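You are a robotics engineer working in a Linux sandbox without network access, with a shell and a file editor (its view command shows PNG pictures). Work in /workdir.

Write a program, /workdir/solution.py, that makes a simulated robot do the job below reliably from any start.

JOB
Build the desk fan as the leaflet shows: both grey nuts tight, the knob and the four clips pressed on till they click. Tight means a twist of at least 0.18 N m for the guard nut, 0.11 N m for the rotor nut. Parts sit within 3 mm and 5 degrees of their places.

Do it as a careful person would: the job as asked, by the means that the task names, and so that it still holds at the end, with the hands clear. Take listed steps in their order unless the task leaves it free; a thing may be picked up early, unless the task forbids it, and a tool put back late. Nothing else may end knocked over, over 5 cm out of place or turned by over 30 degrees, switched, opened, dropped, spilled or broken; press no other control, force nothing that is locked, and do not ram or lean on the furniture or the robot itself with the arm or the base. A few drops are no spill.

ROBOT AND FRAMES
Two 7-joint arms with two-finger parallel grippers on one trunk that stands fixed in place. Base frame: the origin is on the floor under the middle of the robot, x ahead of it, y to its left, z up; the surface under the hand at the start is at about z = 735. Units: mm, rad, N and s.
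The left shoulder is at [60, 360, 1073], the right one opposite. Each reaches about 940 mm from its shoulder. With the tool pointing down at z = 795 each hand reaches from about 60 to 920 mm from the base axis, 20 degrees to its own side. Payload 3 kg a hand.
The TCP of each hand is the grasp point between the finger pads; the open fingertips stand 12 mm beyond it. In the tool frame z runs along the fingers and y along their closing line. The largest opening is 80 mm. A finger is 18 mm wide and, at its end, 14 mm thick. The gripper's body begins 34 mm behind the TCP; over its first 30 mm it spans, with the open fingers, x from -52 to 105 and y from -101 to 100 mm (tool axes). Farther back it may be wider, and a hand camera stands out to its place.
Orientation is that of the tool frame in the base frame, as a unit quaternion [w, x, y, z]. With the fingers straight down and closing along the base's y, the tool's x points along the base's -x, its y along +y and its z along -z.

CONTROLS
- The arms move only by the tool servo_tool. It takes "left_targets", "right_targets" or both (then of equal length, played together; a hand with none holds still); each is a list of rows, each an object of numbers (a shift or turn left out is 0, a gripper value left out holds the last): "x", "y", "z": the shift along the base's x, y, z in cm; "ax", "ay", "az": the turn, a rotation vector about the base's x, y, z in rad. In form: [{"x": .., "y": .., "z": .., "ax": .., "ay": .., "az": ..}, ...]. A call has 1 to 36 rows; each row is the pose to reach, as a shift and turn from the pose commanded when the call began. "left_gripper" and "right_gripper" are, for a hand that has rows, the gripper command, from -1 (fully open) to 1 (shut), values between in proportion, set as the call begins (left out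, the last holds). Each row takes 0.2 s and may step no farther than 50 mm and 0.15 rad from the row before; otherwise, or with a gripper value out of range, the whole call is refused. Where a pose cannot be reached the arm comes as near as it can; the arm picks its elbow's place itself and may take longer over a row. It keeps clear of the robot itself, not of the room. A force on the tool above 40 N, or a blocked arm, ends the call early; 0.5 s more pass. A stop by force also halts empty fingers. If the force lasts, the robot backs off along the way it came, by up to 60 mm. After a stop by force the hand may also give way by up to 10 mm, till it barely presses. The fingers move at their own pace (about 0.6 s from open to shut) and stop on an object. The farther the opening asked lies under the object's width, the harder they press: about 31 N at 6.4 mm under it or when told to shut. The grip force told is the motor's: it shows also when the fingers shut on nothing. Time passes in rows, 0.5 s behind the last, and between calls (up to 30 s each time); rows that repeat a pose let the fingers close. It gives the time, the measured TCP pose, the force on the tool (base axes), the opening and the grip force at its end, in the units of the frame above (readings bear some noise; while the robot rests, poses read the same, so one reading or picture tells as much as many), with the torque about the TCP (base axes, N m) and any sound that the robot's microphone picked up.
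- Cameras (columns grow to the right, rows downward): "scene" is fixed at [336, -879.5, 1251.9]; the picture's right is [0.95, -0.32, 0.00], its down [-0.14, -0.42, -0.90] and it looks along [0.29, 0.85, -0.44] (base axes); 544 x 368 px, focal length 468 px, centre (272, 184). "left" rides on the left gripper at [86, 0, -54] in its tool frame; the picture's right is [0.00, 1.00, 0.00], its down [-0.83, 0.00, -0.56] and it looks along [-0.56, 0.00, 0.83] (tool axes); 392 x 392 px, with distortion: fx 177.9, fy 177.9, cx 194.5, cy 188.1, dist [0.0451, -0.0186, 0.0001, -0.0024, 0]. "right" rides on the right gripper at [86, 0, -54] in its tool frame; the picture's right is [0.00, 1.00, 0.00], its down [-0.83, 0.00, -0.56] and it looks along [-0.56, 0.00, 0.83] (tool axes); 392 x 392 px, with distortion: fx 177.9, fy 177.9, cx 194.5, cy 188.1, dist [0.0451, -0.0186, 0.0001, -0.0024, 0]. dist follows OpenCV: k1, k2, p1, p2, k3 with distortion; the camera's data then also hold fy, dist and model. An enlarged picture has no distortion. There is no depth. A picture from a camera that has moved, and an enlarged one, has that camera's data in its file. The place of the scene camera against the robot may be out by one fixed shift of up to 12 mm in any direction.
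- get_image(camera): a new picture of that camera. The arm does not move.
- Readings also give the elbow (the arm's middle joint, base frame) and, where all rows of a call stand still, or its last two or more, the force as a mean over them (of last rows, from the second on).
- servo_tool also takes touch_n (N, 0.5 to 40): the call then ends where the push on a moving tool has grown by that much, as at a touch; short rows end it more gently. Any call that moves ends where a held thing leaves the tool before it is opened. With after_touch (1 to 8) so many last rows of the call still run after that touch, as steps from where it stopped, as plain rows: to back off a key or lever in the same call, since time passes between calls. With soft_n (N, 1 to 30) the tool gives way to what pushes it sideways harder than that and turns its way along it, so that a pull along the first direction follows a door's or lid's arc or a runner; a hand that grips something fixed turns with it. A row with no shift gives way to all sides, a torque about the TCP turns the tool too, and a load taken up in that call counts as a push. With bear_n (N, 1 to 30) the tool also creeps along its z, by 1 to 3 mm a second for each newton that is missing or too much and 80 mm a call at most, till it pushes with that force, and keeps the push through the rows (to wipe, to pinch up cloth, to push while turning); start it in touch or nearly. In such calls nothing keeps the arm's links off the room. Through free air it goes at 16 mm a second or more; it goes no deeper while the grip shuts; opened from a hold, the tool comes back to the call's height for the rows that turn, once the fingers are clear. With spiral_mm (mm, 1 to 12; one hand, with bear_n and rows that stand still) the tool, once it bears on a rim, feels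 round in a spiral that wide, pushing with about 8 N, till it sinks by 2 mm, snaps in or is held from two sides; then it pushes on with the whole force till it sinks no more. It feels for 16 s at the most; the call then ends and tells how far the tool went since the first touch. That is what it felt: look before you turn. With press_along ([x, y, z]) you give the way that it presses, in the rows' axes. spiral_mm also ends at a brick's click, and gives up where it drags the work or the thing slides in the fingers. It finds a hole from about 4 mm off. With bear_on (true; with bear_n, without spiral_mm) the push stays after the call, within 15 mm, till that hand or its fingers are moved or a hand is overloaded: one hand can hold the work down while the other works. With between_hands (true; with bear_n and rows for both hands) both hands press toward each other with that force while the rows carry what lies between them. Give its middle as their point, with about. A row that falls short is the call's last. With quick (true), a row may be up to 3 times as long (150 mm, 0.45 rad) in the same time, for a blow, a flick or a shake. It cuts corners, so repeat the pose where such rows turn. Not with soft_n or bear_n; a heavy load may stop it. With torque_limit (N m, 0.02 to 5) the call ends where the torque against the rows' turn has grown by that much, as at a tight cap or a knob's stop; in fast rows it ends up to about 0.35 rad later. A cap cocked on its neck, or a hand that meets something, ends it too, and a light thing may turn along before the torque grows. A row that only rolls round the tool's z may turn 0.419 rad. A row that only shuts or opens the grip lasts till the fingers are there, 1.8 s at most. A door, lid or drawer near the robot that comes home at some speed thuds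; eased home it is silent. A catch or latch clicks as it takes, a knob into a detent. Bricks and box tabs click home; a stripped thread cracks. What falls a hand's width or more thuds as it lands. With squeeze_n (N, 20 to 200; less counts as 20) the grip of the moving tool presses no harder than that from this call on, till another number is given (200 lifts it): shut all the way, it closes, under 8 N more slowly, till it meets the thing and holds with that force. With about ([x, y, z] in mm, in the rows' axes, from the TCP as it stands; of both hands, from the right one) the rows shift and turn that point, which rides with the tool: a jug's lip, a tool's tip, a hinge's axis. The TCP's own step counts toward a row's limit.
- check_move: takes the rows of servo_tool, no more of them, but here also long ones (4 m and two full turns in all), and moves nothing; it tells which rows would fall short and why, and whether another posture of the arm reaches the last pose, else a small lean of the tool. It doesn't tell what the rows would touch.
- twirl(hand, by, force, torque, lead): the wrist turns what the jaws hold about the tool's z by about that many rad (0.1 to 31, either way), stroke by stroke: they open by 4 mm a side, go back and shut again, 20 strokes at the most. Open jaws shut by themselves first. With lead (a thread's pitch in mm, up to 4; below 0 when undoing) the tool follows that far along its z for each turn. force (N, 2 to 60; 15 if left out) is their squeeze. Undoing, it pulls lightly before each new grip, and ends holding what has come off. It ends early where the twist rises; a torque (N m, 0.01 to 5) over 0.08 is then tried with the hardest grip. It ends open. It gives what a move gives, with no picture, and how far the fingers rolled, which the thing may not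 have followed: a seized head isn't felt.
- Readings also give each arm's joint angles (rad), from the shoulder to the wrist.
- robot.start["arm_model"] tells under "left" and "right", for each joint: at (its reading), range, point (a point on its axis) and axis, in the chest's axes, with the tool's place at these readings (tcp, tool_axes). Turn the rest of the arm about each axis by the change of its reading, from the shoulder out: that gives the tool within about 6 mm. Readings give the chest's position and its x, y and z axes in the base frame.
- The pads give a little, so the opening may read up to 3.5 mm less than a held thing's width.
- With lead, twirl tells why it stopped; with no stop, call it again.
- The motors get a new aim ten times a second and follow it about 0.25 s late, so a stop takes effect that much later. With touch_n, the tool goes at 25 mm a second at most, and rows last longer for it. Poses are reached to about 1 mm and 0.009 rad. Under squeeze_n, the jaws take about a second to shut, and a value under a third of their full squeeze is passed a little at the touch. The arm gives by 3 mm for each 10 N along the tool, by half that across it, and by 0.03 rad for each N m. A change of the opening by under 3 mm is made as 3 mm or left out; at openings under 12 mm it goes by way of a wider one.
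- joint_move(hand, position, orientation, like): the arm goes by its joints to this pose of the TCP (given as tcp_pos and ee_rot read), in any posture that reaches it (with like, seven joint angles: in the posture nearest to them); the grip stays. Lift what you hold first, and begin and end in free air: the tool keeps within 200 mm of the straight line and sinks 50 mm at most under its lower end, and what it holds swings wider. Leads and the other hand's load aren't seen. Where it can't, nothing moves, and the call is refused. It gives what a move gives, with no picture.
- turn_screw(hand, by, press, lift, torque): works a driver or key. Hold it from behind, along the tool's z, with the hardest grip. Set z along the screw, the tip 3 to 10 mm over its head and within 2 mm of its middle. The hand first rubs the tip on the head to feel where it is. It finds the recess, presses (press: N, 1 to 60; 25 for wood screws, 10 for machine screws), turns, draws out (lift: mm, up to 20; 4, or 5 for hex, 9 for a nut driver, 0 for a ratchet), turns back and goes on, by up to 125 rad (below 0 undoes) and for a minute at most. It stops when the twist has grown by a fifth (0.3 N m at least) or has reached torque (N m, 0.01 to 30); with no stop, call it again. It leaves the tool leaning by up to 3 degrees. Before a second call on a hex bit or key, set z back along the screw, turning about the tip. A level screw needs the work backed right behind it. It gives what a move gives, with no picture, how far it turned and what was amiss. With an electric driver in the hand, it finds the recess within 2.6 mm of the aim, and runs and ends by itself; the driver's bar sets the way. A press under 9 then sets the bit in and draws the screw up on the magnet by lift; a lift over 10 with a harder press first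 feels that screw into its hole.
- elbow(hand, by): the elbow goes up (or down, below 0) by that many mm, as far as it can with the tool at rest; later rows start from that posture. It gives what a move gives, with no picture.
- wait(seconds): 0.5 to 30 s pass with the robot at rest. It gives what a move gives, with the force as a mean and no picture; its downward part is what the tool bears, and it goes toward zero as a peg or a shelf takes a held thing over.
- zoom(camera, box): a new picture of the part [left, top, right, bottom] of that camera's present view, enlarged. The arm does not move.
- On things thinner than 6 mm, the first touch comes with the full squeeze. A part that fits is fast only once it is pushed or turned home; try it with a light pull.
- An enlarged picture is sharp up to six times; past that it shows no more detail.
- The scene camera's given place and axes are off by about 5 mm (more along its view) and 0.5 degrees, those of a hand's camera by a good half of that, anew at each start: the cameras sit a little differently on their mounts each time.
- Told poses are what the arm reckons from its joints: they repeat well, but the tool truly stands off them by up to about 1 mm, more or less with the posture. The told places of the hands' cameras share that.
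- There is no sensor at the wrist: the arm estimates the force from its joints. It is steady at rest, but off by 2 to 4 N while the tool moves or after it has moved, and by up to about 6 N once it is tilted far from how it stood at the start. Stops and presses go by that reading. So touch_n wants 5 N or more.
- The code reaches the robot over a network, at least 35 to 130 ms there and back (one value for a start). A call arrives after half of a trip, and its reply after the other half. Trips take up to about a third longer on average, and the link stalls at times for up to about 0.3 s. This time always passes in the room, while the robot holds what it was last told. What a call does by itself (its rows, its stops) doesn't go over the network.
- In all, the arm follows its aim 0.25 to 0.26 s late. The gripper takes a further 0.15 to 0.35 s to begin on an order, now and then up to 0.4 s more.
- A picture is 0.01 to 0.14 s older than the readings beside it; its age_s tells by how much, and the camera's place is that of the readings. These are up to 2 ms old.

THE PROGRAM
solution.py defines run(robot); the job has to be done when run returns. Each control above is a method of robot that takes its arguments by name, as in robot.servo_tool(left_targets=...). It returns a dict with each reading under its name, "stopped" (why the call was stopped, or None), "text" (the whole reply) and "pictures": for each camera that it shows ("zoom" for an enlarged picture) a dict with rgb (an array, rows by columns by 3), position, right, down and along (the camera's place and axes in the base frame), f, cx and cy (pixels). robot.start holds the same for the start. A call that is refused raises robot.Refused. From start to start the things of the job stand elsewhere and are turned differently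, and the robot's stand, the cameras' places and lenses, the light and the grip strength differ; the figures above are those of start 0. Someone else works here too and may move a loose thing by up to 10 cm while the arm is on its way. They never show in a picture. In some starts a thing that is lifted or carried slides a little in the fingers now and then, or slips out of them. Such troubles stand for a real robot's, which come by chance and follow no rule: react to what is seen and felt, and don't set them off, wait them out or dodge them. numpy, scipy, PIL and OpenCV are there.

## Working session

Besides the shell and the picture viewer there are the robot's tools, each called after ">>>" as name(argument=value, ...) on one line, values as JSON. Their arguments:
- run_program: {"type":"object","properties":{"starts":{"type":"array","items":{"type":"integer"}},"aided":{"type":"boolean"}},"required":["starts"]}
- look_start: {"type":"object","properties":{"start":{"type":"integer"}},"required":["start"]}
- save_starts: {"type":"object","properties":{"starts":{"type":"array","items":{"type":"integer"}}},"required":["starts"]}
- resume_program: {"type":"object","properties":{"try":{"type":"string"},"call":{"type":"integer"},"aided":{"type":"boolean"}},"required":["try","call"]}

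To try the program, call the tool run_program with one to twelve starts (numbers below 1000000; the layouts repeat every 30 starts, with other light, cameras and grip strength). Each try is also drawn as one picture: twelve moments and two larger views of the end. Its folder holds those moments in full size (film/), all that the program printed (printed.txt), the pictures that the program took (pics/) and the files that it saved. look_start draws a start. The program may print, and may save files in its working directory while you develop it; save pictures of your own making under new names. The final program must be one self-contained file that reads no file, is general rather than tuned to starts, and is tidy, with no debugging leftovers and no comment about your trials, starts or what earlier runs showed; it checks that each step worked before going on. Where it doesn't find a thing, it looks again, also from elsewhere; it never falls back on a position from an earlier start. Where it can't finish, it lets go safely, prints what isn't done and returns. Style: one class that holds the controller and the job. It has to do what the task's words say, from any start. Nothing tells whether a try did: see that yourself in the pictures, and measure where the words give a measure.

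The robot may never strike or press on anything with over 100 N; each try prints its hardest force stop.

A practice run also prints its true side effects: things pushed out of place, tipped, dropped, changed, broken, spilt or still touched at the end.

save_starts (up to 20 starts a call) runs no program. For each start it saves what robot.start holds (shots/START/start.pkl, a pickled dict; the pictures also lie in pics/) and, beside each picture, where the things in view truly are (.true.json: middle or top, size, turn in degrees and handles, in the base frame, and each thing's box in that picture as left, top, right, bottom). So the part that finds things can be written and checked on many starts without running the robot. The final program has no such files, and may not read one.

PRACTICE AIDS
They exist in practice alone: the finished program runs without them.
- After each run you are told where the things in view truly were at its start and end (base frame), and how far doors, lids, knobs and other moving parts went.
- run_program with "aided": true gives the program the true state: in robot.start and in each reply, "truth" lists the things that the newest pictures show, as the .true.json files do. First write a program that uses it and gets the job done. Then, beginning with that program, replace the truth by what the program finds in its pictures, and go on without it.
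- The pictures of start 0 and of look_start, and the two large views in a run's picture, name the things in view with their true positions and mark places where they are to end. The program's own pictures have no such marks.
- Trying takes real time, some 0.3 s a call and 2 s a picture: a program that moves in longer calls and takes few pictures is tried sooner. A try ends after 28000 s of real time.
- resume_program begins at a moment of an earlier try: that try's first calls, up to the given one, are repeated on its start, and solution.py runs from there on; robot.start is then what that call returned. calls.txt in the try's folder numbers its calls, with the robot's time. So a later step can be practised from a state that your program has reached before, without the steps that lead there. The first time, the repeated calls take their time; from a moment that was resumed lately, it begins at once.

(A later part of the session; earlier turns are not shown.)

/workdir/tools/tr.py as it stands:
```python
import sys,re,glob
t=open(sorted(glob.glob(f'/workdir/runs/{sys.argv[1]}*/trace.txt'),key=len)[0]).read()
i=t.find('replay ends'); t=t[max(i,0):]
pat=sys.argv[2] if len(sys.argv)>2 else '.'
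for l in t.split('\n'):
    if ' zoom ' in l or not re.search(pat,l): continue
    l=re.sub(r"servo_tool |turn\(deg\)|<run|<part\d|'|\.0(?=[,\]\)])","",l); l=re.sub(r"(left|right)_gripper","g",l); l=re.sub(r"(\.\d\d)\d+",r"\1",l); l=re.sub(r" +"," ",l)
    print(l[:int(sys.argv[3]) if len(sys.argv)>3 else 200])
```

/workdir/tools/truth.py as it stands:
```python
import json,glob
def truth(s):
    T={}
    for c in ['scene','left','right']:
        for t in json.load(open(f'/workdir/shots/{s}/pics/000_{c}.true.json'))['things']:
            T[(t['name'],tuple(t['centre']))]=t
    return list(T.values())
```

```bash
cd /workdir && cat src/models.py src/survey.py
```

```text
# Outlines of a finger, as the hand's camera sees it with the jaws shut.
FINGER_EDGES = np.array([
    [[7.52, 8.3, 10.79, 7.43, 2.5, 10.7], [8.91, 9.4, -4.53, 8.82, 9.45, 7.85],
     [-6.75, 8.04, -5.85, 7.46, 8.03, -5.87], [-8.55, 2.0, -5.42, -8.64, 7.0, -5.5],
     [9.25, 14.15, -4.55, 8.75, 14.35, 7.47], [9.82, 22.34, -17.13, 8.99, 16.11, -6.56]],
    [[7.42, -2.5, 10.64, 7.49, -8.3, 10.75], [8.74, -9.4, 7.85, 8.78, -9.43, -4.54],
     [7.46, -7.96, -5.85, -6.75, -7.93, -5.85], [-8.66, -7.0, -5.5, -8.57, -2.0, -5.41],
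     [8.43, -14.44, 7.45, 8.65, -14.44, -4.58], [8.82, -16.17, -6.51, 9.84, -22.24, -17.19]]])

# Round bodies: their radius up to the shoulder, that of their top face, and that of the bore, which may go through.
Round = collections.namedtuple("Round", "radius face bottom shoulder top bore through")
ROUND = {
    "knob": Round(13.9, 13.5, 0.0, 14.0, 15.9, 3.2, False),
    "guard nut": Round(24.5, 24.3, 0.0, 9.5, 11.0, 14.3, True),
    "spacer": Round(8.9, 8.6, 0.0, 7.5, 9.0, 4.6, True),
    "rotor": Round(20.0, 18.8, 0.0, 21.0, 22.0, 4.6, True),
    "rotor nut": Round(14.0, 12.9, 0.0, 12.0, 16.0, 4.2, False),
    "dome": Round(23.0, 21.0, 35.0, 45.4, 47.0, 0.0, False),
    "clip": Round(7.75, 7.45, 0.0, 16.6, 17.5, 3.0, False),
}
# The rings (radius, z) that show round the fan's axis from above, once this part is on.
CROWNS = {
    "bowl": [(4, 180), (13.4, 141), (35, 129)],
    "guard nut": [(4, 180), (14.3, 140), (24.5, 140)],
    "spacer": [(4, 180), (8.8, 150), (14.3, 140), (24.5, 140)],
    "rotor": [(4.3, 176), (19.4, 172)],
    "rotor nut": [(13.4, 188), (19.4, 172)],
}
PIN = np.array([78.0, 0.0, 31.0])
PEGS = np.array([99.0 * heading(math.pi / 4 + k * math.pi / 2) for k in range(4)])


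def finger_edge(side, width):
    shift = np.array([0.0, side * width / 2, 0.0])
    kinds = (DARK, DARK, DARK, DARK, ANY, ANY)
    return np.vstack([line(ends[:3] + shift, ends[3:] + shift, kind, 14)
                      for ends, kind in zip(FINGER_EDGES[(1 - side) // 2], kinds)])


def turned(edge, angle):
    axes = spin(angle)
    return np.column_stack([edge[:, :3] @ axes.T, edge[:, 3:6] @ axes.T, edge[:, 6]])


def square(half, z, kind, hole=False):
    way = -1.0 if hole else 1.0
    side = line([half, way * (2 - half), z], [half, way * (half - 2), z], kind, 10)
    return np.vstack([turned(side, k * math.pi / 2) for k in range(4)])


def post(view, frame, profile, centre, kind, count=32):
    """The outline of a round post, without its foot."""
    edge = silhouette(view, frame, solid(profile, centre), kind, count)
    return edge[edge[:, 2] > profile[0][1] + 0.1]


def profile_of(name):
    body = ROUND[name]
    return [(body.radius, body.bottom), (body.radius, body.shoulder), (body.face, body.top)]


def middle_height(name, tilt):
    """How high the middle of a small part is when it rests on the mat with this tilt."""
    return ROUND[name].radius * abs(math.sin(tilt)) + ROUND[name].top / 2 * abs(math.cos(tilt))


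def toppled_pose(name, topples):
    """A small part's own frame after so many quarter turns toward -x, in the frame of its place on the mat."""
    axes = turn([0, -topples * math.pi / 2, 0])
    return pose(middle_height(name, topples * math.pi / 2) * UP - axes[:, 2] * ROUND[name].top / 2, axes)


def toppled_outline(name, topples, kind):
    points = place(toppled_pose(name, topples), solid(profile_of(name)))
    rings = [ring(ROUND[name].bore, ROUND[name].top, ANY, 16)] * (topples == 2)
    return lambda view, frame: np.vstack([silhouette(view, frame, points, kind)] + rings)


def bore_shows(view, name, frame, z):
    """Whether the end of a small part at this height of its own frame has a dark hole."""
    def brightness(radius):
        return np.median(sample(view.log, project(view, place(frame, ring(radius, z, ANY)[None, :, :3]))).mean(-1))
    return brightness(0.45 * ROUND[name].bore) < brightness(ROUND[name].bore + 2.5) - 0.2


def round_outline(name, kind=ANY):
    _, face, _, _, top, bore, through = ROUND[name]
    profile = profile_of(name)
    rings = [ring(face, top, ANY, 32)] + [ring(bore, top, ANY, 32)] * through

    def outline(view, frame):
        if name in ("rotor", "dome"):
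            return np.vstack([post(view, frame, profile, (0, 0), kind, 64)] + rings)
        return np.vstack([silhouette(view, frame, solid(profile), kind)] + rings)
    return outline


def base_points():
    corners = [(65, 20), (-15, 20), (-15, -20), (65, -20)]
    return np.array([np.array([x, y, z]) + (40 - inset) * heading(a + k * math.pi / 2)
                     for inset, z in ((0, 2), (0, 14), (1.2, 16.8), (4, 18))
                     for k, (x, y) in enumerate(corners) for a in np.linspace(0, math.pi / 2, 5)])


def base_outline(view, frame):
    return silhouette(view, frame, base_points(), ON_MAT, 120)


def pin_outline(view, frame):
    return np.vstack([post(view, frame, [(3, 20), (3, 27.5), (2.2, 31)], PIN[:2], ANY),
                      ring(2.2, 31, ANY, 16, PIN[:2])])


def shaft_outline(view, frame):
    return np.vstack([post(view, frame, [(4, 174), (4, 180.3), (3, 182)], (0, 0), ANY),
                      ring(3, 182, ANY, 24)])


def head_outline(view, frame):
    head = post(view, frame, [(33, 112), (33, 122), (32.1, 124.1), (30, 125)], (0, 0), LIGHT, 64)
    return np.vstack([shaft_outline(view, frame), head, square(16, 128, ANY), ring(13.4, 141, ANY)])


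def crown_outline(name):
    rings = np.vstack([ring(radius, z, ANY) for radius, z in CROWNS[name]])
    return lambda view, frame: rings


def stand_outline(view, frame):
    return np.vstack([base_outline(view, frame), head_outline(view, frame)])


def plate_outline(view, frame):
    return np.vstack([ring(35, 4, LIGHT), square(16.6, 4, ANY, hole=True)])


def peg_outline(view, frame):
    """A peg from straight above; the frame lies where its clip will sit."""
    return silhouette(view, frame, solid([(2.6, 0), (2.6, 8), (1.8, 11)]), LIGHT, 32)


def peg_in_eyelet_outline(view, frame):
    return np.vstack([peg_outline(view, frame), ring(4.5, -1, LIGHT, 32, hole=True), ring(8.65, -1, ANY, 32)])


def tab_outline(view, frame):
    block = np.array([[x, y, z] for x in (80, 107) for y in (-8, 8) for z in (30, 34)], float)
    edges = [silhouette(view, frame, block @ spin(math.pi / 4 + k * math.pi / 2).T, LIGHT, 32) for k in range(4)]
    edge = np.vstack(edges)
    return edge[np.hypot(edge[:, 0], edge[:, 1]) > 89]


def rim_outline(view, frame):
    return np.vstack([silhouette(view, frame, solid([(86, 24), (86, 34)]), LIGHT, 96), tab_outline(view, frame)])


def bowl_outline(view, frame):
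    return np.vstack([rim_outline(view, frame), plate_outline(view, frame)])


def eyelet_outline(view, frame):
    edges = []
    for centre in PEGS[:, :2]:
        outer = silhouette(view, frame, solid([(8.65, 0), (8.65, 4)], centre), LIGHT, 28)
        edges += [outer[np.hypot(outer[:, 0], outer[:, 1]) > 97], ring(3.8, 4, ANY, 14, centre, hole=True)]
    return np.vstack(edges)


def dome_outline(view, frame):
    return np.vstack([round_outline("dome", ORANGE)(view, frame), eyelet_outline(view, frame)])


def outline_of(name, topples=0, kind=ANY):
    if topples:
        return toppled_outline(name, topples, kind)
    return {"stand": stand_outline, "bowl": bowl_outline, "dome": dome_outline}.get(name) or round_outline(name, kind)


def sights_of(name):
    """What to look at to measure a thing: points of it, and how wide a view of each."""
    if name == "stand":
        return [((25, 0, 10), 110), ((0, 0, 135), 40), ((0, 0, 178), 14)]
    if name == "bowl":
        return [((0, 0, 20), 120), ((0, 0, 0), 45)]
    if name == "dome":
        return [((0, 0, 40), 38)] + [(peg + 2 * UP, 24) for peg in PEGS]
    return [((0, 0, ROUND[name].top / 2), ROUND[name].radius + 16)]
# The table is mapped on a grid of cells; CELLS holds their x and y.
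CELL = 2.5
CELLS = np.stack(np.meshgrid(np.arange(150, 1150, CELL), np.arange(-700, 700, CELL), indexing="ij"), -1)
SOLID, ORANGE_TINT, BRASS_TINT, GREY_TINT, BARE = range(5)
HUE_WEIGHTS = np.array([[-.7, 1, -.3], [1, 0, -1], [1, -1, 0], [.33, .33, .33]], np.float32)


def ramp(values, low, high):
    return np.clip((values - low) / (high - low), 0, 1)


def mat_hue(views):
    """The usual greenness, warmth, redness and brightness of the mat in these views."""
    hues = np.vstack([view.log[::4, ::4].reshape(-1, 3) for view in views]) @ HUE_WEIGHTS.T
    return np.median(hues[hues[:, 0] > 0.55 * np.percentile(hues[:, 0], 85)], axis=0)


def tints(view, mat):
    """For each pixel: how far it is not mat, orange, brass and dark grey."""
    green, warm, _, bright = np.moveaxis(view.log @ HUE_WEIGHTS.T - mat.astype(np.float32), -1, 0)
    neutral, yellow = ramp(-green, 0.04, 0.11), ramp(warm, 0.3, 0.55)
    redness = -green / np.maximum(warm, 0.3)
    brass, orange = yellow * ramp(-redness, -0.2, -0.12), yellow * ramp(-np.abs(redness - 0.3), -0.18, -0.1)
    grey = neutral * ramp(-np.abs(warm), -0.4, -0.25) * ramp(-bright, -0.65, -0.4)
    solid_share = np.maximum(neutral, ramp(np.abs(warm), 0.3, 0.55))
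    return np.dstack([cv2.dilate(solid_share, np.ones((3, 3))), orange, brass, grey])


def overhead(views, z):
    """Maps of what all views agree stands at this height over the table."""
    points = np.dstack([CELLS, np.full(CELLS.shape[:2], TABLE + z)])
    bare, colours = np.zeros(CELLS.shape[:2], np.float32), np.zeros((*CELLS.shape[:2], 4), np.float32)
    for view in views:
        pixels = project(view, points)
        tint, seen = sample(view.tints, pixels), in_sight(view, pixels, 1)
        bare = np.maximum(bare, (1 - tint[..., SOLID]) * seen)
        colours = np.maximum(colours, tint * seen[..., None])
    return np.dstack([colours * (1 - bare[..., None]), bare])


def leaflet_distances(views):
    """For each cell: how far it is from where a leaflet or the wall rises."""
    points = np.dstack([CELLS, np.full(CELLS.shape[:2], TABLE)])
    balance = np.zeros(CELLS.shape[:2], np.float32)
    for view in views:
        pixels = project(view, points)
        balance += (sample(view.tints, pixels)[..., SOLID] - 0.55) * in_sight(view, pixels, 1)
    covered = cv2.morphologyEx((balance >= 0).astype(np.uint8), cv2.MORPH_CLOSE, np.ones((5, 5)))
    covered = cv2.morphologyEx(covered, cv2.MORPH_OPEN, np.ones((41, 41)))
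    foot = CELLS[-1, 0, 0] - CELL * np.cumprod(covered[::-1], axis=0).sum(0)
    before = CELLS[..., 0] < np.where((foot > 700) & (foot < minimum_filter1d(foot, 17) + 12), foot, 1100.0)
    return CELL * cv2.distanceTransform(before.astype(np.uint8), cv2.DIST_L2, 5)


def mat_cells(level):
    """The cells of the mat that nothing covers."""
    bare = cv2.morphologyEx((level[..., BARE] > 0.5).astype(np.uint8), cv2.MORPH_CLOSE, np.ones((2, 2)))
    labels = cv2.connectedComponents(bare)[1]
    return labels == 1 + np.argmax(np.bincount(labels.ravel(), minlength=2)[1:])


def band(inner, outer, centre=(0.0, 0.0)):
    """Points that fill a flat ring."""
    points = lattice((outer, outer, 0), 1.0)[:, :2]
    return points[(np.hypot(*points.T) >= inner) & (np.hypot(*points.T) <= outer)] + centre


def blade_band(middle, half_angle):
    """Points that fill three sectors of the rotor's disc."""
    points = band(25, 64)
    return points[np.abs(wrapped(3 * (np.arctan2(points[:, 1], points[:, 0]) - middle))) < 3 * half_angle]


def base_band(inner, outer):
    """Points that lie this far outside the foot of the stand."""
    points = lattice((140, 140, 0), 2.0)[:, :2]
    beyond = np.hypot(*np.maximum(np.abs(points - (25, 0)) - (40, 20), 0).T) - 40
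    return points[(beyond >= inner) & (beyond <= outer)]


TABS = np.vstack([band(0, 7, peg[:2]) for peg in PEGS])
# What a thing looks like from above: terms of tint, height and points.
PATTERNS = {
    "stand": [(SOLID, 10, base_band(-12, -4)), (BARE, 10, base_band(6, 13)), (SOLID, 115, band(15, 28)),
              (SOLID, 140, band(0, 14)), (SOLID, 165, band(0, 3))],
    "fan": [(SOLID, 155, band(82, 86)), (BARE, 155, band(92, 97)), (SOLID, 115, band(15, 28)), (SOLID, 155, TABS)],
    "bowl": [(SOLID, 30, band(82, 86)), (BARE, 30, band(92, 97)), (SOLID, 6, band(25, 33)), (BARE, 6, band(0, 12)),
             (SOLID, 30, TABS)],
    "dome": [(SOLID, 6, band(82, 86)), (BARE, 6, band(92, 97)), (ORANGE_TINT, 44, band(0, 19)), (SOLID, 6, TABS)],
    "rotor": [(ORANGE_TINT, 10, band(0, 19)), (ORANGE_TINT, 10, blade_band(0, 0.48)), (BARE, 10, blade_band(math.pi / 3, 0.4))],
    "knob": [(ORANGE_TINT, 16, band(0, 11)), (BARE, 16, band(18, 22))],
    "guard nut": [(GREY_TINT, 10, band(16, 23)), (BARE, 10, band(7, 11)), (BARE, 10, band(29, 33))],
    "spacer": [(BRASS_TINT, 6, band(0, 8)), (BARE, 6, band(13, 17))],
    "rotor nut": [(GREY_TINT, 16, band(8, 12)), (GREY_TINT, 16, band(0, 8)), (BARE, 16, band(18, 22))],
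    "clip": [(GREY_TINT, 16, band(0, 6)), (BARE, 16, band(11, 14)), (BARE, 10, band(14, 22))],
}
SYMMETRY = {"stand": 2 * math.pi, "fan": math.pi / 2, "bowl": math.pi / 2, "dome": math.pi / 2, "rotor": 2 * math.pi / 3}


def match(levels, name):
    """For each cell: how well the thing's pattern fits there, and at which yaw."""
    best, best_yaw = np.zeros(CELLS.shape[:2], np.float32), np.zeros(CELLS.shape[:2])
    for yaw in np.arange(0, SYMMETRY.get(name, 0.1), 0.1):
        score = 1.0
        for tint, z, points in PATTERNS[name]:
            points = points @ spin(yaw)[:2, :2].T / CELL
            half = int(np.abs(points).max()) + 1.5
            kernel = np.histogram2d(*points.T, bins=int(2 * half), range=[[-half, half]] * 2)[0] / len(points)
            share = cv2.filter2D(levels(z)[..., tint], -1, kernel, borderType=cv2.BORDER_CONSTANT)
            score = score * share ** (2 if tint == BARE and half < 15 else 1)
        best_yaw[score > best] = yaw
        best = np.maximum(best, score)
    return best, best_yaw


def cell_distances(point):
    return np.linalg.norm(CELLS - point[:2], axis=2)


def cell_of(points):
    """The indices of the cells nearest to these points."""
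    steps = np.clip(np.rint((points[..., :2] - CELLS[0, 0]) / CELL), 0, np.array(CELLS.shape[:2]) - 1).astype(int)
    return steps[..., 0], steps[..., 1]


def best_cell(scores):
    return np.unravel_index(np.argmax(scores), scores.shape)
```

```bash
cd /workdir && cat src/plan.py; cat mk.sh; cat dev/rec.py; ls runs | tail -12
```

```text
# grip: the TCP's height over the part's bottom; width: what the jaws then read; leans: the leans of the
# tool with which it can go on the fan; entry, rest, seat: the height of its bottom where it meets its
# post, where it comes to rest when lowered, and where it ends; fit: how far it must sink to be on the post.
Part = collections.namedtuple("Part", "grip width leans entry rest seat fit")
PARTS = {
    "stand": Part(160, 7, (0,), 0, 0, 0, 0),
    "knob": Part(16, 27, (.28,), 31, 21.3, 20, 5),
    "bowl": Part(38, 2, (0,), 128, 125, 125, 1),
    "guard nut": Part(18, 48, (0, -.15), 141, 135.9, 129, 2.5),
    "spacer": Part(14, 17, (0, -.15, .15, -.3), 182, 141, 141, 7),
    "rotor": Part(27, 39, (0, -.15, .15), 182, 150, 150, 7),
    "rotor nut": Part(15, 27, (0, -.15, .15, -.3, .3), 182, 178.9, 172, 1.2),
    "dome": Part(50, 45, (0,), 175, 159, 159, 12),
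    "clip": Part(17, 15, (0, -.15, .15, -.3, .3), 175, 165.5, 164, 2.5),
}
GUARDS = ("bowl", "dome")
SMALL = ("knob", "guard nut", "spacer", "rotor nut", "clip")
# A tool that leans by a positive angle has its camera's side down.
ANY_LEAN = (0, -.15, .15, -.3, .3, .4, -.45, -.6, -.75)
TIPPING_LEAN = 0.4
CANTS = {"clip": (-.35, -.25, -.15, .15, .25, .35), "knob": (-.15, .15), "rotor nut": (-.15, .15), "spacer": (-.12, .12)}
YAWS = np.linspace(0, 2 * math.pi, 32, endpoint=False)

# The room that things take, as upright discs: x, y, top, radius.
BULK = {name: [(0, 0, body.top, body.radius)] for name, body in ROUND.items()}
BULK["stand"] = [(5, 0, 18, 64), (45, 0, 18, 64), (78, 0, 31, 4), (0, 0, 128, 34), (0, 42, 112, 18), (0, -42, 112, 18),
                 (0, 0, 141, 14), (0, 0, 182, 4)]
BULK["bowl"] = ([(0, 0, 9, 62)] + [(*74 * heading(a)[:2], 34, 14) for a in np.arange(24) * math.pi / 12]
                + [(*peg[:2], top, radius) for peg in PEGS for top, radius in ((34, 10), (50, 3))])
BULK["dome"] += [(0, 0, 18, 87), (0, 0, 30, 70), (0, 0, 38, 50)] + [(*peg[:2], 4, 9) for peg in PEGS]
BULK["rotor"] += [(0, 0, 14, 68)]

# The hand behind its fingers, as balls: x, y, z, radius.
HAND_BALLS = np.array([(x, y, -44, 10) for x in (-22, 0, 22) for y in np.linspace(-91, 91, 11)]
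                      + [(x, y, -75, 10) for x in (-22, 22) for y in (-91, -65, 65, 91)]
                      + [(-42, y, z, 10) for y in np.linspace(-40, 40, 5) for z in (-57, -75)]
                      + [(x, y, z, 10) for x, z in ((50, -60), (75, -44), (95, -44)) for y in (-14, 0, 14)]
                      + [(0, 0, z, 58) for z in (-110, -160, -210)], float)
# The wrist and the forearm, as balls of ARM_RADIUS: how far up the forearm, and how far to its side.
ARM_BALLS = np.array([(0, -75), (0, 0), (0, 75), (90, -65), (90, 0), (90, 65), (180, 0)], float)
ARM_RADIUS, UPPER_ARM, FOREARM, FOREARM_KINK = 55.0, 326.6, 392.8, 0.21
LAST_JOINT_MIDDLE, LAST_JOINT_SWING, LEAST_WRIST_PITCH = -0.785, 2.45, -0.25
SHORTEST_STRETCH, LONGEST_STRETCH = 200.0, 708.0
LEAFLET_SLOPE = 1.75


def thing(name, frame, topples=0):
    """A thing at its place.  A small part may lie on its side (one topple) or upside down (two)."""
    return SimpleNamespace(name=name, at=frame.at, axes=frame.axes, topples=topples, ends_known=True)


def radius_of(name):
    return max(math.hypot(x, y) + radius for x, y, _, radius in BULK[name])


def top_of(name):
    return max(disc[2] for disc in BULK[name])


def elbow_room(name):
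    """How far from the fan's shaft a loose part has to lie."""
    return radius_of(name) + (80 if name in GUARDS else 120 if name in ("knob", "rotor") else 160)


def opening_for(name, canted=False):
    return PARTS[name].width + (22 if name in GUARDS else 10 if canted else 18)


def discs_of(item):
    bulk = np.array(BULK[item.name], float)
    if item.topples == 1:
        bulk[0, 2:] = 2 * bulk[0, 3], math.hypot(bulk[0, 3], bulk[0, 2] / 2)
    return np.column_stack([place(item, bulk[:, :3]), bulk[:, 3]])


def finger_balls(opening):
    return np.array([(x, side * (opening / 2 + y), z, 3) for x in (-6, 6) for side in (-1, 1)
                     for y, z in ((3, 9), (11, 7), (11, -5), (19, -17))], float)


def grip_pose(name, yaw, lean, cant=0.0):
    """The tool's pose in a part's frame, when it grips that part.  With a cant, one finger stands higher than the other."""
    axes = spin(yaw) @ turn([cant, -lean, 0]) @ DOWN
    dip = 12 * math.cos(lean) + 9 * abs(math.sin(lean))
    height = max(PARTS[name].grip, dip + 1.5)
    if cant:
        height = max(height, dip * math.cos(cant) + (opening_for(name, True) / 2 + 14) * abs(math.sin(cant)) - 0.7)
    pads = (height - 12 + top_of(name)) / 2
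    return pose(pads * UP + axes[:, 2] * (height - pads) / axes[2, 2], axes)


def tipping_grip(height, yaw, lean):
    """The tool's pose that has a small part's middle, at this height, just inside the fingertips."""
    axes = spin(yaw) @ turn([0, -lean, 0]) @ DOWN
    return pose(height * UP - axes @ [-3, 0, 8.5], axes)


def grips_of(name, leans, topples=0, cants=(0.0,)):
    if topples:
        height = max(9.0, middle_height(name, topples * math.pi / 2))
        yaws = YAWS if topples == 2 else (0.0,) if leans == (TIPPING_LEAN,) and not ROUND[name].through else (0.0, math.pi)
        return [tipping_grip(height, yaw, lean) for lean in leans for yaw in yaws]
    if name == "bowl":
        flats = [k * math.pi / 2 + way * math.pi / 16 for k in range(4) for way in (-1, 1)]
        return [pose(82.2 * heading(flat) + PARTS[name].grip * UP, spin(flat + way * math.pi / 2) @ DOWN)
                for flat in flats for way in (-1, 1)]
    yaws = {"stand": (math.pi / 2, -math.pi / 2), "dome": YAWS[4::8]}.get(name, YAWS)
    return [grip_pose(name, yaw, lean, cant) for cant in cants for lean in leans for yaw in yaws]


# A stance is a tool pose as six numbers: position, lean (a level rotation vector) and yaw.
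def stance_pose(stances):
    zeros = np.zeros_like(stances[..., :1])
    lean, yaw = np.concatenate([stances[..., 3:5], zeros], -1), np.concatenate([zeros, zeros, stances[..., 5:]], -1)
    return pose(stances[..., :3], turn(lean) @ turn(yaw) @ DOWN)


def stance_of(hand, tool, last_joint=LAST_JOINT_MIDDLE):
    """The stance of a tool pose, with the yaw that puts the arm's last joint nearest to this angle."""
    down = tool.axes[:, 2]
    lean = np.cross(-UP, down)
    lean *= math.atan2(np.linalg.norm(lean), -down[2]) / (np.linalg.norm(lean) + 1e-12)
    yaw = yaw_of(pose(tool.at, turn(-lean) @ tool.axes @ DOWN))
    out = tool.at - 207 * down - hand.shoulder
    near = math.atan2(out[1], out[0]) + hand.side * last_joint
    return np.array([*tool.at, *lean[:2], near + wrapped(yaw - near)])


def upright(at, yaw):
    return np.array([*at, 0.0, 0.0, yaw])


def raised(stance, by):
    return stance + [0, 0, by, 0, 0, 0]


def overlooking(point, yaw, height, short=0.0):
    """The stance that puts the camera this high over a point, or so much short of it."""
    return upright(point + (height + MOUNT_AT[2]) * UP + (MOUNT_AT[0] - short) * heading(yaw), yaw)


def route(start, goals, pace):
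    """Stances along straight lines through the goals, a step apart; the steps downward are short."""
    steps = []
    for goal in goals:
        change = goal - start
        count = max(1, math.ceil(max(np.linalg.norm(change[:3]) / pace, -change[2] / 24, np.linalg.norm(change[3:]) / 0.14)))
        steps += [start + change * (k + 1) / count for k in range(count)]
        start = goal
    return steps


def arm_state(hand, stances):
    """How the arm stands for each stance, with its elbow up.

    It tells the stretch from shoulder to wrist, the wrist's pitch, how far the last
    joint has rolled from its middle, and the balls of the wrist and the forearm.
    """
    axes = stance_pose(stances).axes
    down = axes[..., 2]
    flange = stances[:, :3] - 207 * down
    forearm = unit(hand.shoulder - flange)
    for _ in range(2):
        back = square_to(forearm + 0.3 * square_to(hand.shoulder - flange, UP), down)
        wrist = flange + 88 * back
        stretch, inward = np.linalg.norm(hand.shoulder - wrist, axis=1), unit(hand.shoulder - wrist)
        cosine = np.clip((stretch ** 2 + FOREARM ** 2 - UPPER_ARM ** 2) / (2 * FOREARM * stretch), -1, 1)
        rise = FOREARM_KINK + np.arccos(cosine)[:, None]
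        forearm = np.cos(rise) * inward + np.sin(rise) * square_to(UP, inward)
    centres = wrist[:, None] + ARM_BALLS[:, :1] * forearm[:, None] + ARM_BALLS[:, 1:] * np.cross(down, back)[:, None]
    rough = stances[:, 5] - np.arctan2(-inward[:, 1], -inward[:, 0])
    roll = rough + wrapped(np.arctan2(np.sum(back * axes[..., 1], 1), np.sum(back * axes[..., 0], 1)) - rough)
    return SimpleNamespace(stretch=stretch, pitch=np.arctan2(np.sum(forearm * back, 1), -np.sum(forearm * down, 1)),
                           roll=hand.side * roll - LAST_JOINT_MIDDLE,
                           balls=np.concatenate([centres, np.full((*centres.shape[:2], 1), ARM_RADIUS)], -1))


def carried(stances, balls):
    """Balls of the tool's frame, in the base frame for each stance."""
    tools = stance_pose(stances)
    centres = tools.at[:, None] + balls[:, :3] @ tools.axes.transpose(0, 2, 1)
    return np.concatenate([centres, np.broadcast_to(balls[:, 3:], (*centres.shape[:2], 1))], -1)


def least_gap(balls, discs, leaflet, flat=False):
    """For each set of balls (or flat discs): its least distance from the discs and from the leaflet."""
    spread, radius = (balls[..., 3], 0.0) if flat else (0.0 * balls[..., 3], balls[..., 3])
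    aside = np.linalg.norm(balls[..., None, :2] - discs[:, :2], axis=-1) - discs[:, 3] - spread[..., None]
    above = balls[..., None, 2] - discs[:, 2]
    gap = np.hypot(np.maximum(aside, 0), np.maximum(above, 0)) + np.minimum(np.maximum(aside, above), 0)
    down_the_slope = balls[..., :2] - (balls[..., 2:3] - TABLE) * [1 / LEAFLET_SLOPE, 0]
    return (np.minimum(gap.min(-1), 0.9 * leaflet[cell_of(down_the_slope)] - spread) - radius).min(-1)
#!/bin/sh
cd /workdir; python build.py src/core.py src/models.py src/survey.py src/plan.py src/job.py "$@"

# ---------------- development recorder ----------------
import pickle, time, traceback, os, sys
np.set_printoptions(suppress=True, precision=2, linewidth=170)
_T = open("trace.txt", "w")
_FITS = []
def note(*a):
    _T.write(" ".join(map(str, a)) + "\n"); _T.flush()
def _draw(view, items, text):
    im = (255 * (view.rgb / 255.) ** .7).astype(np.uint8).copy()
    for frame, edge, col in items:
        px, n = edge_pixels(view, frame, edge); ok = in_sight(view, px)
        for p in px[ok]:
            cv2.circle(im, tuple(np.round(p * 16).astype(int)), 15, col, -1, cv2.LINE_AA, 4)
    cv2.putText(im, text, (3, 13), 0, .42, (255, 255, 0), 1, cv2.LINE_AA)
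    return im
_fit_pose = fit_pose
def fit_pose(views, outline, guess, freedom, *a, **k):
    r = _fit_pose(views, outline, guess, freedom, *a, **k)
    n = len(_FITS); _FITS.append(n)
    who = sys._getframe(1).f_code.co_name + "<" + sys._getframe(2).f_code.co_name + " " + str(sys._getframe(1).f_locals.get("name", ""))
    ims = [_draw(v, [(r, outline(v, r), (255, 0, 0))], f"{n} {who} c{Recorder.n} s={r.support:.2f}") for v in views[:4]]
    h = max(i.shape[0] for i in ims)
    cv2.imwrite(f"fit{n:03d}.jpg", np.hstack([np.pad(i, ((0, h - i.shape[0]), (0, 0), (0, 0))) for i in ims])[..., ::-1], [1, 88])
    note(f"  fit{n:03d} {who} at", r.at, "moved", r.at - guess.at, "turn(deg)", np.degrees(turn_of(r.axes @ guess.axes.T)), "support %.2f" % r.support)
    return r
def _pack(r):
    r = dict(r); r["pictures"] = {n: {**p, "rgb": cv2.imencode(".png", p["rgb"])[1]} for n, p in r.get("pictures", {}).items()}
    return r
def _unpack(r):
    r = dict(r); r["pictures"] = {n: {**p, "rgb": cv2.imdecode(p["rgb"], 1)} for n, p in r["pictures"].items()}
    return r
class Recorder:
    n = 0
    def __init__(s, robot):
        s._r = robot; s.start = robot.start; s.Refused = robot.Refused; s.pics = []; s.verbose = False; s.old = []
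        if globals().get("REPLAY"):
            s.old = [(n, k, _unpack(r)) for n, k, r in pickle.loads(b"".join(open(f, "rb").read() for f in sorted(__import__("glob").glob(REPLAY[0] + "/replies.*"))))[:REPLAY[1] + 1]]
            s.start = s.old.pop(0)[2]
        s.last = dict(s.start); s.replies = [("start", {}, _pack(s.start))]
    known = {}
    def truths(s, r, h):
        tcp = np.array(s.last[h + "_tcp_pos"]); R = Rotation.from_quat(np.roll(s.last[h + "_ee_rot"], -1)).as_matrix()
        for t in r.get("truth") or []:
            if not any(w in t["name"] for w in ("fan", "guard", "knob", "nut", "spacer")): continue
            c = np.array(t["centre"]); old = s.known.setdefault(t["name"], [])
            if any(np.abs(c - o[0]).max() < 1.5 and abs(t["tilt"] - o[1]) < 2 and abs(wrapped(math.radians(t["yaw"] - o[2]))) < .06 for o in old[-8:]): continue
            old.append((c, t["tilt"], t["yaw"]))
            if len(old) > (4 if "clip" in t["name"] else 1):
                note("    TRUE", t["name"], c.astype(int), "yaw", int(t["yaw"]), "tilt", t["tilt"], *(("rel", (c - tcp) @ R) if np.linalg.norm(c - tcp) < 95 and s.last[h + "_grasp_force"] > 5 else ()))
    def __getattr__(s, name):
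        f = getattr(s._r, name)
        def g(**k):
            if s.old:
                n, _, r = s.old.pop(0)
                assert n == name, f"replay mismatch at call {Recorder.n + 1}: {n} vs {name}"
                if not s.old: note("---- replay ends with the next call ----")
            else:
                try: r = f(**k)
                except s.Refused as e:
                    note("REFUSED", name, str(e)[:300]); raise
            Recorder.n += 1
            s.replies.append((name, k, _pack(r)))
            s.last.update({a: b for a, b in r.items() if a != "pictures"})
            who = []
            fr = sys._getframe(2)
            while fr is not None and len(who) < 3:
                if fr.f_code.co_name not in ('servo', 'move', 'zoom', 'look', 'look_at', '<listcomp>', 'attempt', 'build', 'run', 'stay'): who.append(fr.f_code.co_name)
                fr = fr.f_back
            h = k.get("hand") or k.get("camera") or ("left" if "left_targets" in k else "right" if "right_targets" in k else s.last.get("_h", "right")); s.last["_h"] = h
            opts = {a: b for a, b in k.items() if not a.endswith("targets") and a not in ("hand", "camera")}
            if name in ("zoom", "get_image"):
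                note(f"c{Recorder.n} {name} {h}", "<".join(who)); s.truths(r, h)
            elif name == "check_move":
                note(f"c{Recorder.n} check", h, r["text"][:160].replace("\n", " "))
            else:
                if h not in ("left", "right"): h = "right"
                L = s.last
                extra = [l for l in r["text"].split("\n") if l and not l.startswith(("left_", "right_", "t:", "chest")) and "joints allow" not in l and l != r.get("stopped")]
                note(f"c{Recorder.n} t={L['t']} {name} {h[0]} n={len(k.get(h + '_targets', []))}", opts or "", "<".join(who), "|", L[h + "_tcp_pos"], "F", L[h + "_force"], "M", L[h + "_moment"],
                     "w", L[h + "_width"], L[h + "_grasp_force"], "| STOP " + str(r["stopped"]).replace("; the commanded pose now lies on the row's line, as far along as the tool got", "").replace("the force on the tool changed by as much as was asked", "touch") if r.get("stopped") else "", "|", " ".join(extra)[:400])
                if s.verbose: note(r["text"], {a: b for a, b in r.items() if a not in ("text", "pictures", "truth") and not a.startswith(("left", "right"))})
            return r
        return g
_print = print
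def print(*a):
    note("PRINT", *a); _print(*a)
_attempt = FanBuilder.attempt
def attempt(self, step, *a):
    note("==== STEP", step.__name__, *a, "t", self.now["t"]); return _attempt(self, step, *a)
FanBuilder.attempt = attempt
_survey = FanBuilder.survey
def survey(self):
    _survey(self)
    note("SURVEY", [(i.name, *i.at[:2].astype(int).tolist()) for i in [self.stand, *self.loose] if i])
_accept = FanBuilder.accept
def accept(self, item, seen):
    if seen.topples or item.topples: note("  SEEN", item.name, "topples", item.topples, "->", seen.topples, "yaw %.2f" % yaw_of(seen), "support %.2f" % seen.support)
    return _accept(self, item, seen)
FanBuilder.accept = accept
FanBuilder.survey = survey
_check_hold = FanBuilder.see_held
def see_held(self, hand):
    r = _check_hold(self, hand)
    note("  HELD", hand.holds.name, r.at, "model", hand.holds.at, "tilt %.1f" % math.degrees(tilt_of(chain(inverse(hand.holds), r)))); return r
FanBuilder.see_held = see_held
_height = FanBuilder.height_on_fan
def height_on_fan(self, hand, name, seat):
    r = _height(self, hand, name, seat); note("  HEIGHT", name, r); return r
FanBuilder.height_on_fan = height_on_fan
_lower = FanBuilder.lower_onto
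def lower_onto(self, hand, frame):
    name = hand.holds.name; r = _lower(self, hand, frame)
    note("  LOWERED", name, r, chain(self.tool(hand), hand.holds).at - [*frame.at[:2], TABLE]); return r
FanBuilder.lower_onto = lower_onto
_twists = FanBuilder.twists
def twists(self, hand, count, by, **o):
    r = _twists(self, hand, count, by, **o); note("  TWISTS", o, np.array(r), "mean %.2f" % np.mean(r[bool(o):])); return r
FanBuilder.twists = twists
TRIES = 6
_run = run
def run(robot):
    rec = Recorder(robot); t0 = time.process_time()
    try:
        _run(rec)
    except Exception:
        note(traceback.format_exc()); print(traceback.format_exc()[-900:])
    note("cpu", round(time.process_time() - t0, 1), "calls", Recorder.n, "t", rec.last["t"])
    blob = pickle.dumps(rec.replies)
    for k in range(0, len(blob), 30000000): open(f"replies.{k // 30000000}", "wb").write(blob[k:k + 30000000])
037_start6
037_start8
038_start14
038_start16
038_start20
038_start22
038_start25
038_start26
038_start27
038_start28
038_start29
038_start7
```

```bash
cd /workdir && head -c 9000 runs/038_start27/trace.txt | cut -c1-260 | tail -50; cat runs/038_start27/printed.txt
```

```text
c39 zoom right find<grip<site_stand
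c40 zoom right find<grip<site_stand
c41 zoom right find<grip<site_stand
  fit003 measure<find  at [628.44  -3.4  735.08] moved [-0.27 -0.03  0.08] turn(deg) [ 0.   -0.   -0.14] support 0.37
PRINT Setback at 50 s: the stand isn't where it was.
c42 t=52.6 servo_tool r n=4 {'right_gripper': -0.020000000000000018} let_go<<module><_run_code | [628.9, -3.3, 935.0] F [-0.4, 0.2, 1.0] M [0.01, -0.01, 0.04] w 40.6 0.0  | 
c43 t=54.0 servo_tool r n=4  lift<let_go<<module> | [629.0, -3.5, 975.0] F [-1.8, 0.0, -1.7] M [-0.22, -0.12, -0.05] w 40.6 0.1  | 
c44 t=58.4 servo_tool r n=19  travel<park<travel | [379.5, -589.5, 1039.5] F [-1.4, 1.0, -1.8] M [-0.2, 0.06, 0.02] w 40.6 0.0  | 
c45 t=61.6 servo_tool l n=13 {'left_gripper': -1.0} travel<survey_views<survey | [399.6, 200.0, 1059.8] F [0.1, -0.1, 0.7] M [-0.05, 0.18, -0.04] w 80.0 0.2  | 
c46 zoom left survey_views<survey<survey
c47 zoom left survey_views<survey<survey
c48 t=64.1 servo_tool l n=8 {'left_gripper': -1.0} travel<survey_views<survey | [580.3, 200.4, 1060.6] F [-0.3, -1.5, 0.9] M [0.21, 0.2, -0.05] w 80.0 0.1  | 
c49 zoom left survey_views<survey<survey
c50 zoom left survey_views<survey<survey
c51 t=66.5 servo_tool l n=8 {'left_gripper': -1.0} travel<survey_views<survey | [759.9, 199.6, 1059.8] F [-0.8, -1.0, 1.0] M [0.14, -0.02, -0.11] w 80.0 0.0  | 
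c52 zoom left survey_views<survey<survey
c53 zoom left survey_views<survey<survey
c54 t=70.6 servo_tool l n=16  travel<park<travel | [379.6, 590.6, 1040.3] F [-0.5, -2.2, 1.1] M [0.33, -0.04, -0.03] w 80.0 0.0  | 
c55 t=74.2 servo_tool r n=13 {'right_gripper': -1.0} travel<survey_views<survey | [399.9, -199.6, 1059.8] F [-0.2, -1.0, 0.9] M [-0.15, -0.11, 0.22] w 79.7 0.0  | 
c56 zoom right survey_views<survey<survey
c57 zoom right survey_views<survey<survey
c58 t=76.7 servo_tool r n=8 {'right_gripper': -1.0} travel<survey_views<survey | [580.3, -201.0, 1060.2] F [-1.7, -0.1, -0.1] M [-0.08, -0.14, 0.08] w 79.7 0.1  | 
c59 zoom right survey_views<survey<survey
c60 zoom right survey_views<survey<survey
c61 t=79.1 servo_tool r n=8 {'right_gripper': -1.0} travel<survey_views<survey | [760.0, -199.3, 1060.0] F [-2.2, 0.4, -0.7] M [-0.1, -0.26, 0.01] w 79.7 0.1  | 
c62 zoom right survey_views<survey<survey
c63 zoom right survey_views<survey<survey
SURVEY [('stand', 862, -222), ('bowl', 567, 225), ('dome', 537, -222), ('rotor', 865, 277), ('guard nut', 712, -165), ('knob', 752, 22), ('spacer', 717, 95), ('rotor nut', 740, -42), ('clip', 685, -272), ('clip', 552, 90), ('clip', 760, -242), ('clip', 785, -3
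c64 t=88.7 servo_tool r n=16  travel<park<travel | [379.9, -590.3, 1040.4] F [-0.4, 2.2, -1.1] M [-0.48, 0.13, 0.07] w 79.7 0.0  | 
c65 t=93.7 servo_tool l n=31  travel<measure_fan<site_stand | [772.4, 28.9, 1040.5] F [-1.5, -1.0, 0.2] M [0.18, -0.14, 0.05] w 80.0 0.0  | left hand out of reach, approached as far as the arm can: row 19 (row 19: the arm is stretched; short by 30.0 mm and 0.0
PRINT Setback at 94 s: a pose was out of reach.
c66 t=95.1 servo_tool l n=4 {'left_gripper': -1.0} let_go<<module><_run_code | [772.5, 29.1, 1040.4] F [-1.5, -1.0, 0.2] M [0.18, -0.13, 0.05] w 80.0 0.1  | 
c67 t=96.1 servo_tool l n=3  lift<let_go<<module> | [770.6, 29.9, 1049.4] F [-0.7, -0.5, 0.6] M [0.03, 0.06, 0.04] w 80.0 0.0  | left hand out of reach, approached as far as the arm can: row 2 (row 2: the arm is stretched; short by 11.0 mm and 0.0 rad)
PRINT Setback at 96 s: a pose was out of reach.
c68 t=97.5 servo_tool l n=4 {'left_gripper': -1.0} let_go<<module><_run_code | [770.5, 29.8, 1049.5] F [-0.6, -0.3, 0.4] M [0.02, 0.07, 0.04] w 80.0 0.2  | 
c69 t=99.2 servo_tool l n=2  lift<let_go<<module> | [768.7, 30.0, 1059.1] F [-0.5, -1.5, 0.7] M [0.23, 0.06, -0.12] w 80.0 0.0  | 
c70 t=102.9 servo_tool l n=14 {'left_gripper': -1.0} travel<survey_views<survey | [401.8, 200.4, 1060.5] F [-0.2, 0.2, 0.8] M [0.02, 0.03, -0.04] w 80.0 0.1  | 
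c71 zoom left survey_views<survey<survey
c72 zoom left survey_views<survey<survey
c73 t=105.4 servo_tool l n=8 {'left_gripper': -1.0} travel<survey_views<survey | [579.8, 199.8, 1060.5] F [-0.2, -1.7, 1.2] M [0.24, 0.05, -0.04] w 80.0 0.0  | 
c74 zoom left survey_views<survey<survey
c75 zoom left survey_views<survey<survey
c76 t=107.8 servo_tool l n=8 {'left_gripper': -1.0} travel<survey_views<survey | [760.1, 199.6, 1059.8] F [-0.4, -1.1, 1.3] M [0.04, 0.04, -0.07] w 80.0 0.0  | 
c77 zoom left survey_views<survey<survey
c78 zoom left survey_views<survey<survey
c79 t=111.9 servo_tool l n=16  travel<park<travel | [379.6, 590.3, 1039.8] F [-0.4, -1.9, 0.7] M [0.2, 0.01, 0.03] w 80.0 0.1  | 
c80 t=115.1 servo_tool r n=13 {'right_gripper': -1.0} travel<survey_views<survey | [399.1, -200.1, 1059.4] F [-1.2, 0.3, 1.0] M [-0.34, -0.03, 0.02] w 79.7 0.1  | 
c81 zoom right survey_views<survey<survey
c82 zoom right survey_views<survey<survey
c83 t=117.0 elbow r n=0 {'by': 200} raise_elbow<travel<survey_views | [399.6, -200.8, 1059.7] F [-0.8, 1.4, 1.6] M [-0.3, 0.04, -0.1] w 79.7 0.1  | right hand out of reach, approached as far as the 
Setback at 50 s: the stand isn't where it was.
Setback at 94 s: a pose was out of reach.
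Setback at 96 s: a pose was out of reach.
Setback at 138 s: a pose was out of reach.
Setback at 140 s: a pose was out of reach.
Setback at 181 s: a pose was out of reach.
While clearing the hands: a pose was out of reach.
Not done: placing the stand, knob, bowl, guard nut, spacer, rotor, rotor nut, dome, clip 1, clip 2, clip 3, clip 4.
```

```bash
cd /workdir && grep -n "PRINT\|SURVEY\|TRUE" runs/038_start27/trace.txt | cut -c1-250 | head -40; ls runs/038_start27 | head -40; cat tools/around.py; cat dev/j0.py
```

```text
37:SURVEY [('stand', 632, -2), ('bowl', 567, 225), ('dome', 537, -222), ('rotor', 865, 277), ('guard nut', 715, -165), ('knob', 752, 22), ('spacer', 717, 95), ('rotor nut', 740, -42), ('clip', 552, 90), ('clip', 685, -272), ('clip', 760, -242), ('cli
49:PRINT Setback at 50 s: the stand isn't where it was.
72:SURVEY [('stand', 862, -222), ('bowl', 567, 225), ('dome', 537, -222), ('rotor', 865, 277), ('guard nut', 712, -165), ('knob', 752, 22), ('spacer', 717, 95), ('rotor nut', 740, -42), ('clip', 685, -272), ('clip', 552, 90), ('clip', 760, -242), ('c
75:PRINT Setback at 94 s: a pose was out of reach.
78:PRINT Setback at 96 s: a pose was out of reach.
101:SURVEY [('stand', 862, -222), ('bowl', 567, 225), ('dome', 537, -222), ('rotor', 865, 277), ('guard nut', 715, -165), ('knob', 752, 22), ('spacer', 717, 95), ('rotor nut', 740, -42), ('clip', 552, 90), ('clip', 685, -272), ('clip', 760, -240), ('
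104:PRINT Setback at 138 s: a pose was out of reach.
107:PRINT Setback at 140 s: a pose was out of reach.
129:SURVEY [('stand', 862, -222), ('bowl', 567, 225), ('dome', 537, -222), ('rotor', 865, 277), ('guard nut', 715, -165), ('knob', 752, 22), ('spacer', 717, 95), ('rotor nut', 740, -42), ('clip', 552, 90), ('clip', 685, -272), ('clip', 760, -240), ('
132:PRINT Setback at 181 s: a pose was out of reach.
135:PRINT While clearing the hands: a pose was out of reach.
136:PRINT Not done: placing the stand, knob, bowl, guard nut, spacer, rotor, rotor nut, dome, clip 1, clip 2, clip 3, clip 4.
calls.txt
film
film.png
fit000.jpg
fit001.jpg
fit002.jpg
fit003.jpg
pics
printed.txt
replies.0
solution.py
trace.txt
"""lines before the n-th setback of a run: around.py RUN n [before] [after] [regex] [width]"""
import sys,re,subprocess
a=sys.argv+[None]*5
L=subprocess.run(['python','/workdir/tools/tr.py',a[1],'.',a[6] or '200'],capture_output=True,text=True).stdout.split('\n')
L=[l for l in L if l.startswith('PRINT') or re.search(a[5] or '.',l)]
I=[i for i,l in enumerate(L) if l.startswith('PRINT Setback')]
for n in a[2].split(','):
    i=I[int(n)];print('\n'.join(L[max(0,i-int(a[3] or 8)):i+1+int(a[4] or 0)]));print('--')
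exec(open('/workdir/tools/off.py').read())
r=Run(sys.argv[1]);b=r.b
if len(sys.argv)>4: print([j['range'] for j in r.start['arm_model']['right']['joints']] if 'joints' in r.start['arm_model']['right'] else r.start['arm_model']['right'])
for i in range(int(sys.argv[2]),int(sys.argv[3])+1):
    n,k,x=r.L[i]
    if n=='zoom': continue
    h=r.hand[k.get('hand') or ('left' if 'left_targets' in k else 'right')];b.now.update(x);st=b.here(h);a=arm_state(h,st[None])
    rows=k.get(h.name+'_targets',[{}])
    print(i,h.name[0],st,np.array(x[h.name+'_joint angles']),'el',np.array(x[h.name+'_elbow']).astype(int),'pitch %.2f'%a.pitch[0],'d',np.array([rows[-1].get(q,0)*10 for q in 'xyz']),'F',np.array(x[h.name+'_force']),(x['stopped'] or '')[:18])
```

```bash
cd /workdir && sed -n 30,48p runs/038_start27/trace.txt | cut -c1-260; python tools/fits.py 038_start27 2,3 -c 1 -s .8; cat tools/fits.py; cat tools/off.py
```

```text
c27 zoom right survey_views<survey<survey
c28 t=33.9 servo_tool r n=8 {'right_gripper': -1.0} travel<survey_views<survey | [580.3, -200.4, 1059.4] F [1.5, 0.8, -0.2] M [-0.13, 0.32, -0.01] w 80.0 0.0  | 
c29 zoom right survey_views<survey<survey
c30 zoom right survey_views<survey<survey
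c31 t=36.3 servo_tool r n=8 {'right_gripper': -1.0} travel<survey_views<survey | [760.1, -199.7, 1060.7] F [-1.0, -0.8, 0.4] M [-0.07, -0.27, 0.05] w 80.0 0.1  | 
c32 zoom right survey_views<survey<survey
c33 zoom right survey_views<survey<survey
SURVEY [('stand', 632, -2), ('bowl', 567, 225), ('dome', 537, -222), ('rotor', 865, 277), ('guard nut', 715, -165), ('knob', 752, 22), ('spacer', 717, 95), ('rotor nut', 740, -42), ('clip', 552, 90), ('clip', 685, -272), ('clip', 760, -242), ('clip', 785, -352
==== STEP site_stand t 36.3
c34 t=47.7 servo_tool r n=16 {'right_gripper': 0.375} travel<find<grip | [627.4, 83.6, 980.9] F [-1.6, 1.1, 1.8] M [-0.13, -0.16, -0.05] w 24.8 0.2  | 
c35 zoom right find<grip<site_stand
c36 zoom right find<grip<site_stand
c37 zoom right find<grip<site_stand
  fit002 measure<find  at [628.72  -3.37 736.23] moved [0.22 0.13 1.23] turn(deg) [ 0.   -0.   -0.44] support 0.58
c38 t=50.4 servo_tool r n=7  travel<find<grip | [628.9, -3.3, 935.0] F [-0.4, 0.4, 0.9] M [-0.02, -0.02, 0.05] w 24.8 0.0  | 
c39 zoom right find<grip<site_stand
c40 zoom right find<grip<site_stand
c41 zoom right find<grip<site_stand
  fit003 measure<find  at [628.44  -3.4  735.08] moved [-0.27 -0.03  0.08] turn(deg) [ 0.   -0.   -0.14] support 0.37
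import sys,argparse,cv2,numpy as np,glob
a=argparse.ArgumentParser();a.add_argument('run');a.add_argument('idx');a.add_argument('-o',default='/workdir/v/b.png');a.add_argument('-c',type=int,default=4);a.add_argument('-s',type=float,default=1)
a=a.parse_args();d=sorted(glob.glob(f'/workdir/runs/{a.run}*'),key=len)[0];ims=[]
for i in eval('np.r_[%s]'%a.idx):
    im=cv2.imread(f'{d}/fit{i:03d}.jpg')
    if im is None: continue
    ims+=[cv2.resize(im[:,k:k+392],None,fx=a.s,fy=a.s,interpolation=cv2.INTER_AREA if a.s<1 else cv2.INTER_CUBIC) for k in range(0,im.shape[1],392)]
h=max(i.shape[0] for i in ims);w=max(i.shape[1] for i in ims);c=min(a.c,len(ims))
M=np.zeros((h*((len(ims)+c-1)//c),w*c,3),np.uint8)
for k,i in enumerate(ims): M[k//c*h:k//c*h+i.shape[0],k%c*w:k%c*w+i.shape[1]]=i
cv2.imwrite(a.o,M)
"""offline helpers: rebuild calibrated views from a recorded run"""
import sys,pickle,glob,time
sys.path.insert(0,'/workdir/tools')
exec(''.join(open('/workdir/src/'+f+'.py').read() for f in('core','models','survey','plan','job')))
from truth import truth
np.set_printoptions(precision=2,suppress=True,linewidth=200)
N={'fan stand':'stand','bowl guard':'bowl','domed guard':'dome','fan rotor':'rotor','speed knob':'knob','guard nut':'guard nut','shaft spacer':'spacer','rotor nut':'rotor nut','guard clip':'clip'}
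def unpack(r):
    r=dict(r);r['pictures']={n:{**p,'rgb':cv2.imdecode(p['rgb'],1)} for n,p in r['pictures'].items()};return r
class Run:
    def __init__(s,run):
        s.dir=sorted(glob.glob(f'/workdir/runs/{run}*'),key=len)[0];s.L=pickle.loads(b''.join(open(f,'rb').read() for f in sorted(glob.glob(s.dir+'/replies.*'))));s.layout=int(s.dir.split('start')[1])%30
        s.start=unpack(s.L[0][2]);s.b=FanBuilder(s);s.hand={h.name:h for h in s.b.hands}
        for h in s.b.hands:
            s.i=next(i for i,(n,k,r) in enumerate(s.L) if n=='zoom' and k['camera']==h.name)-1
            s.b.calibrate(h)
    def _next(s,**k): s.i+=1;return unpack(s.L[s.i-1][2])
    zoom=servo_tool=_next
    Refused=KeyError
    def view(s,i):
        s.i=i;h=s.hand[s.L[i][1]['camera']];v=s.b.zoom(h,[0]*4);v.hand=h.name;return v
    def surveys(s):
        out=[];last=-99
        for i,(n,k,r) in enumerate(s.L):
            if n=='zoom' and k['box'][1]==0 and k['box'][3]==215:
                if i-last>7: out.append([])
                out[-1].append(i);last=i
        return out
    def survey_views(s,idx):
        vs=[s.view(i) for i in idx]
        for h in s.hand:
            own=[v for v in vs if v.hand==h];m=mat_hue(own)
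            for v in own: v.tints=tints(v,m)
        return vs
def picture_of(o): return (255*np.dstack([o[...,BRASS_TINT]+o[...,ORANGE_TINT],.4*mat_cells(o)+o[...,BRASS_TINT]+.3*o[...,ORANGE_TINT],o[...,GREY_TINT]+.3*o[...,SOLID]]).clip(0,1)).astype(np.uint8)[::-1,::-1,::-1]
```

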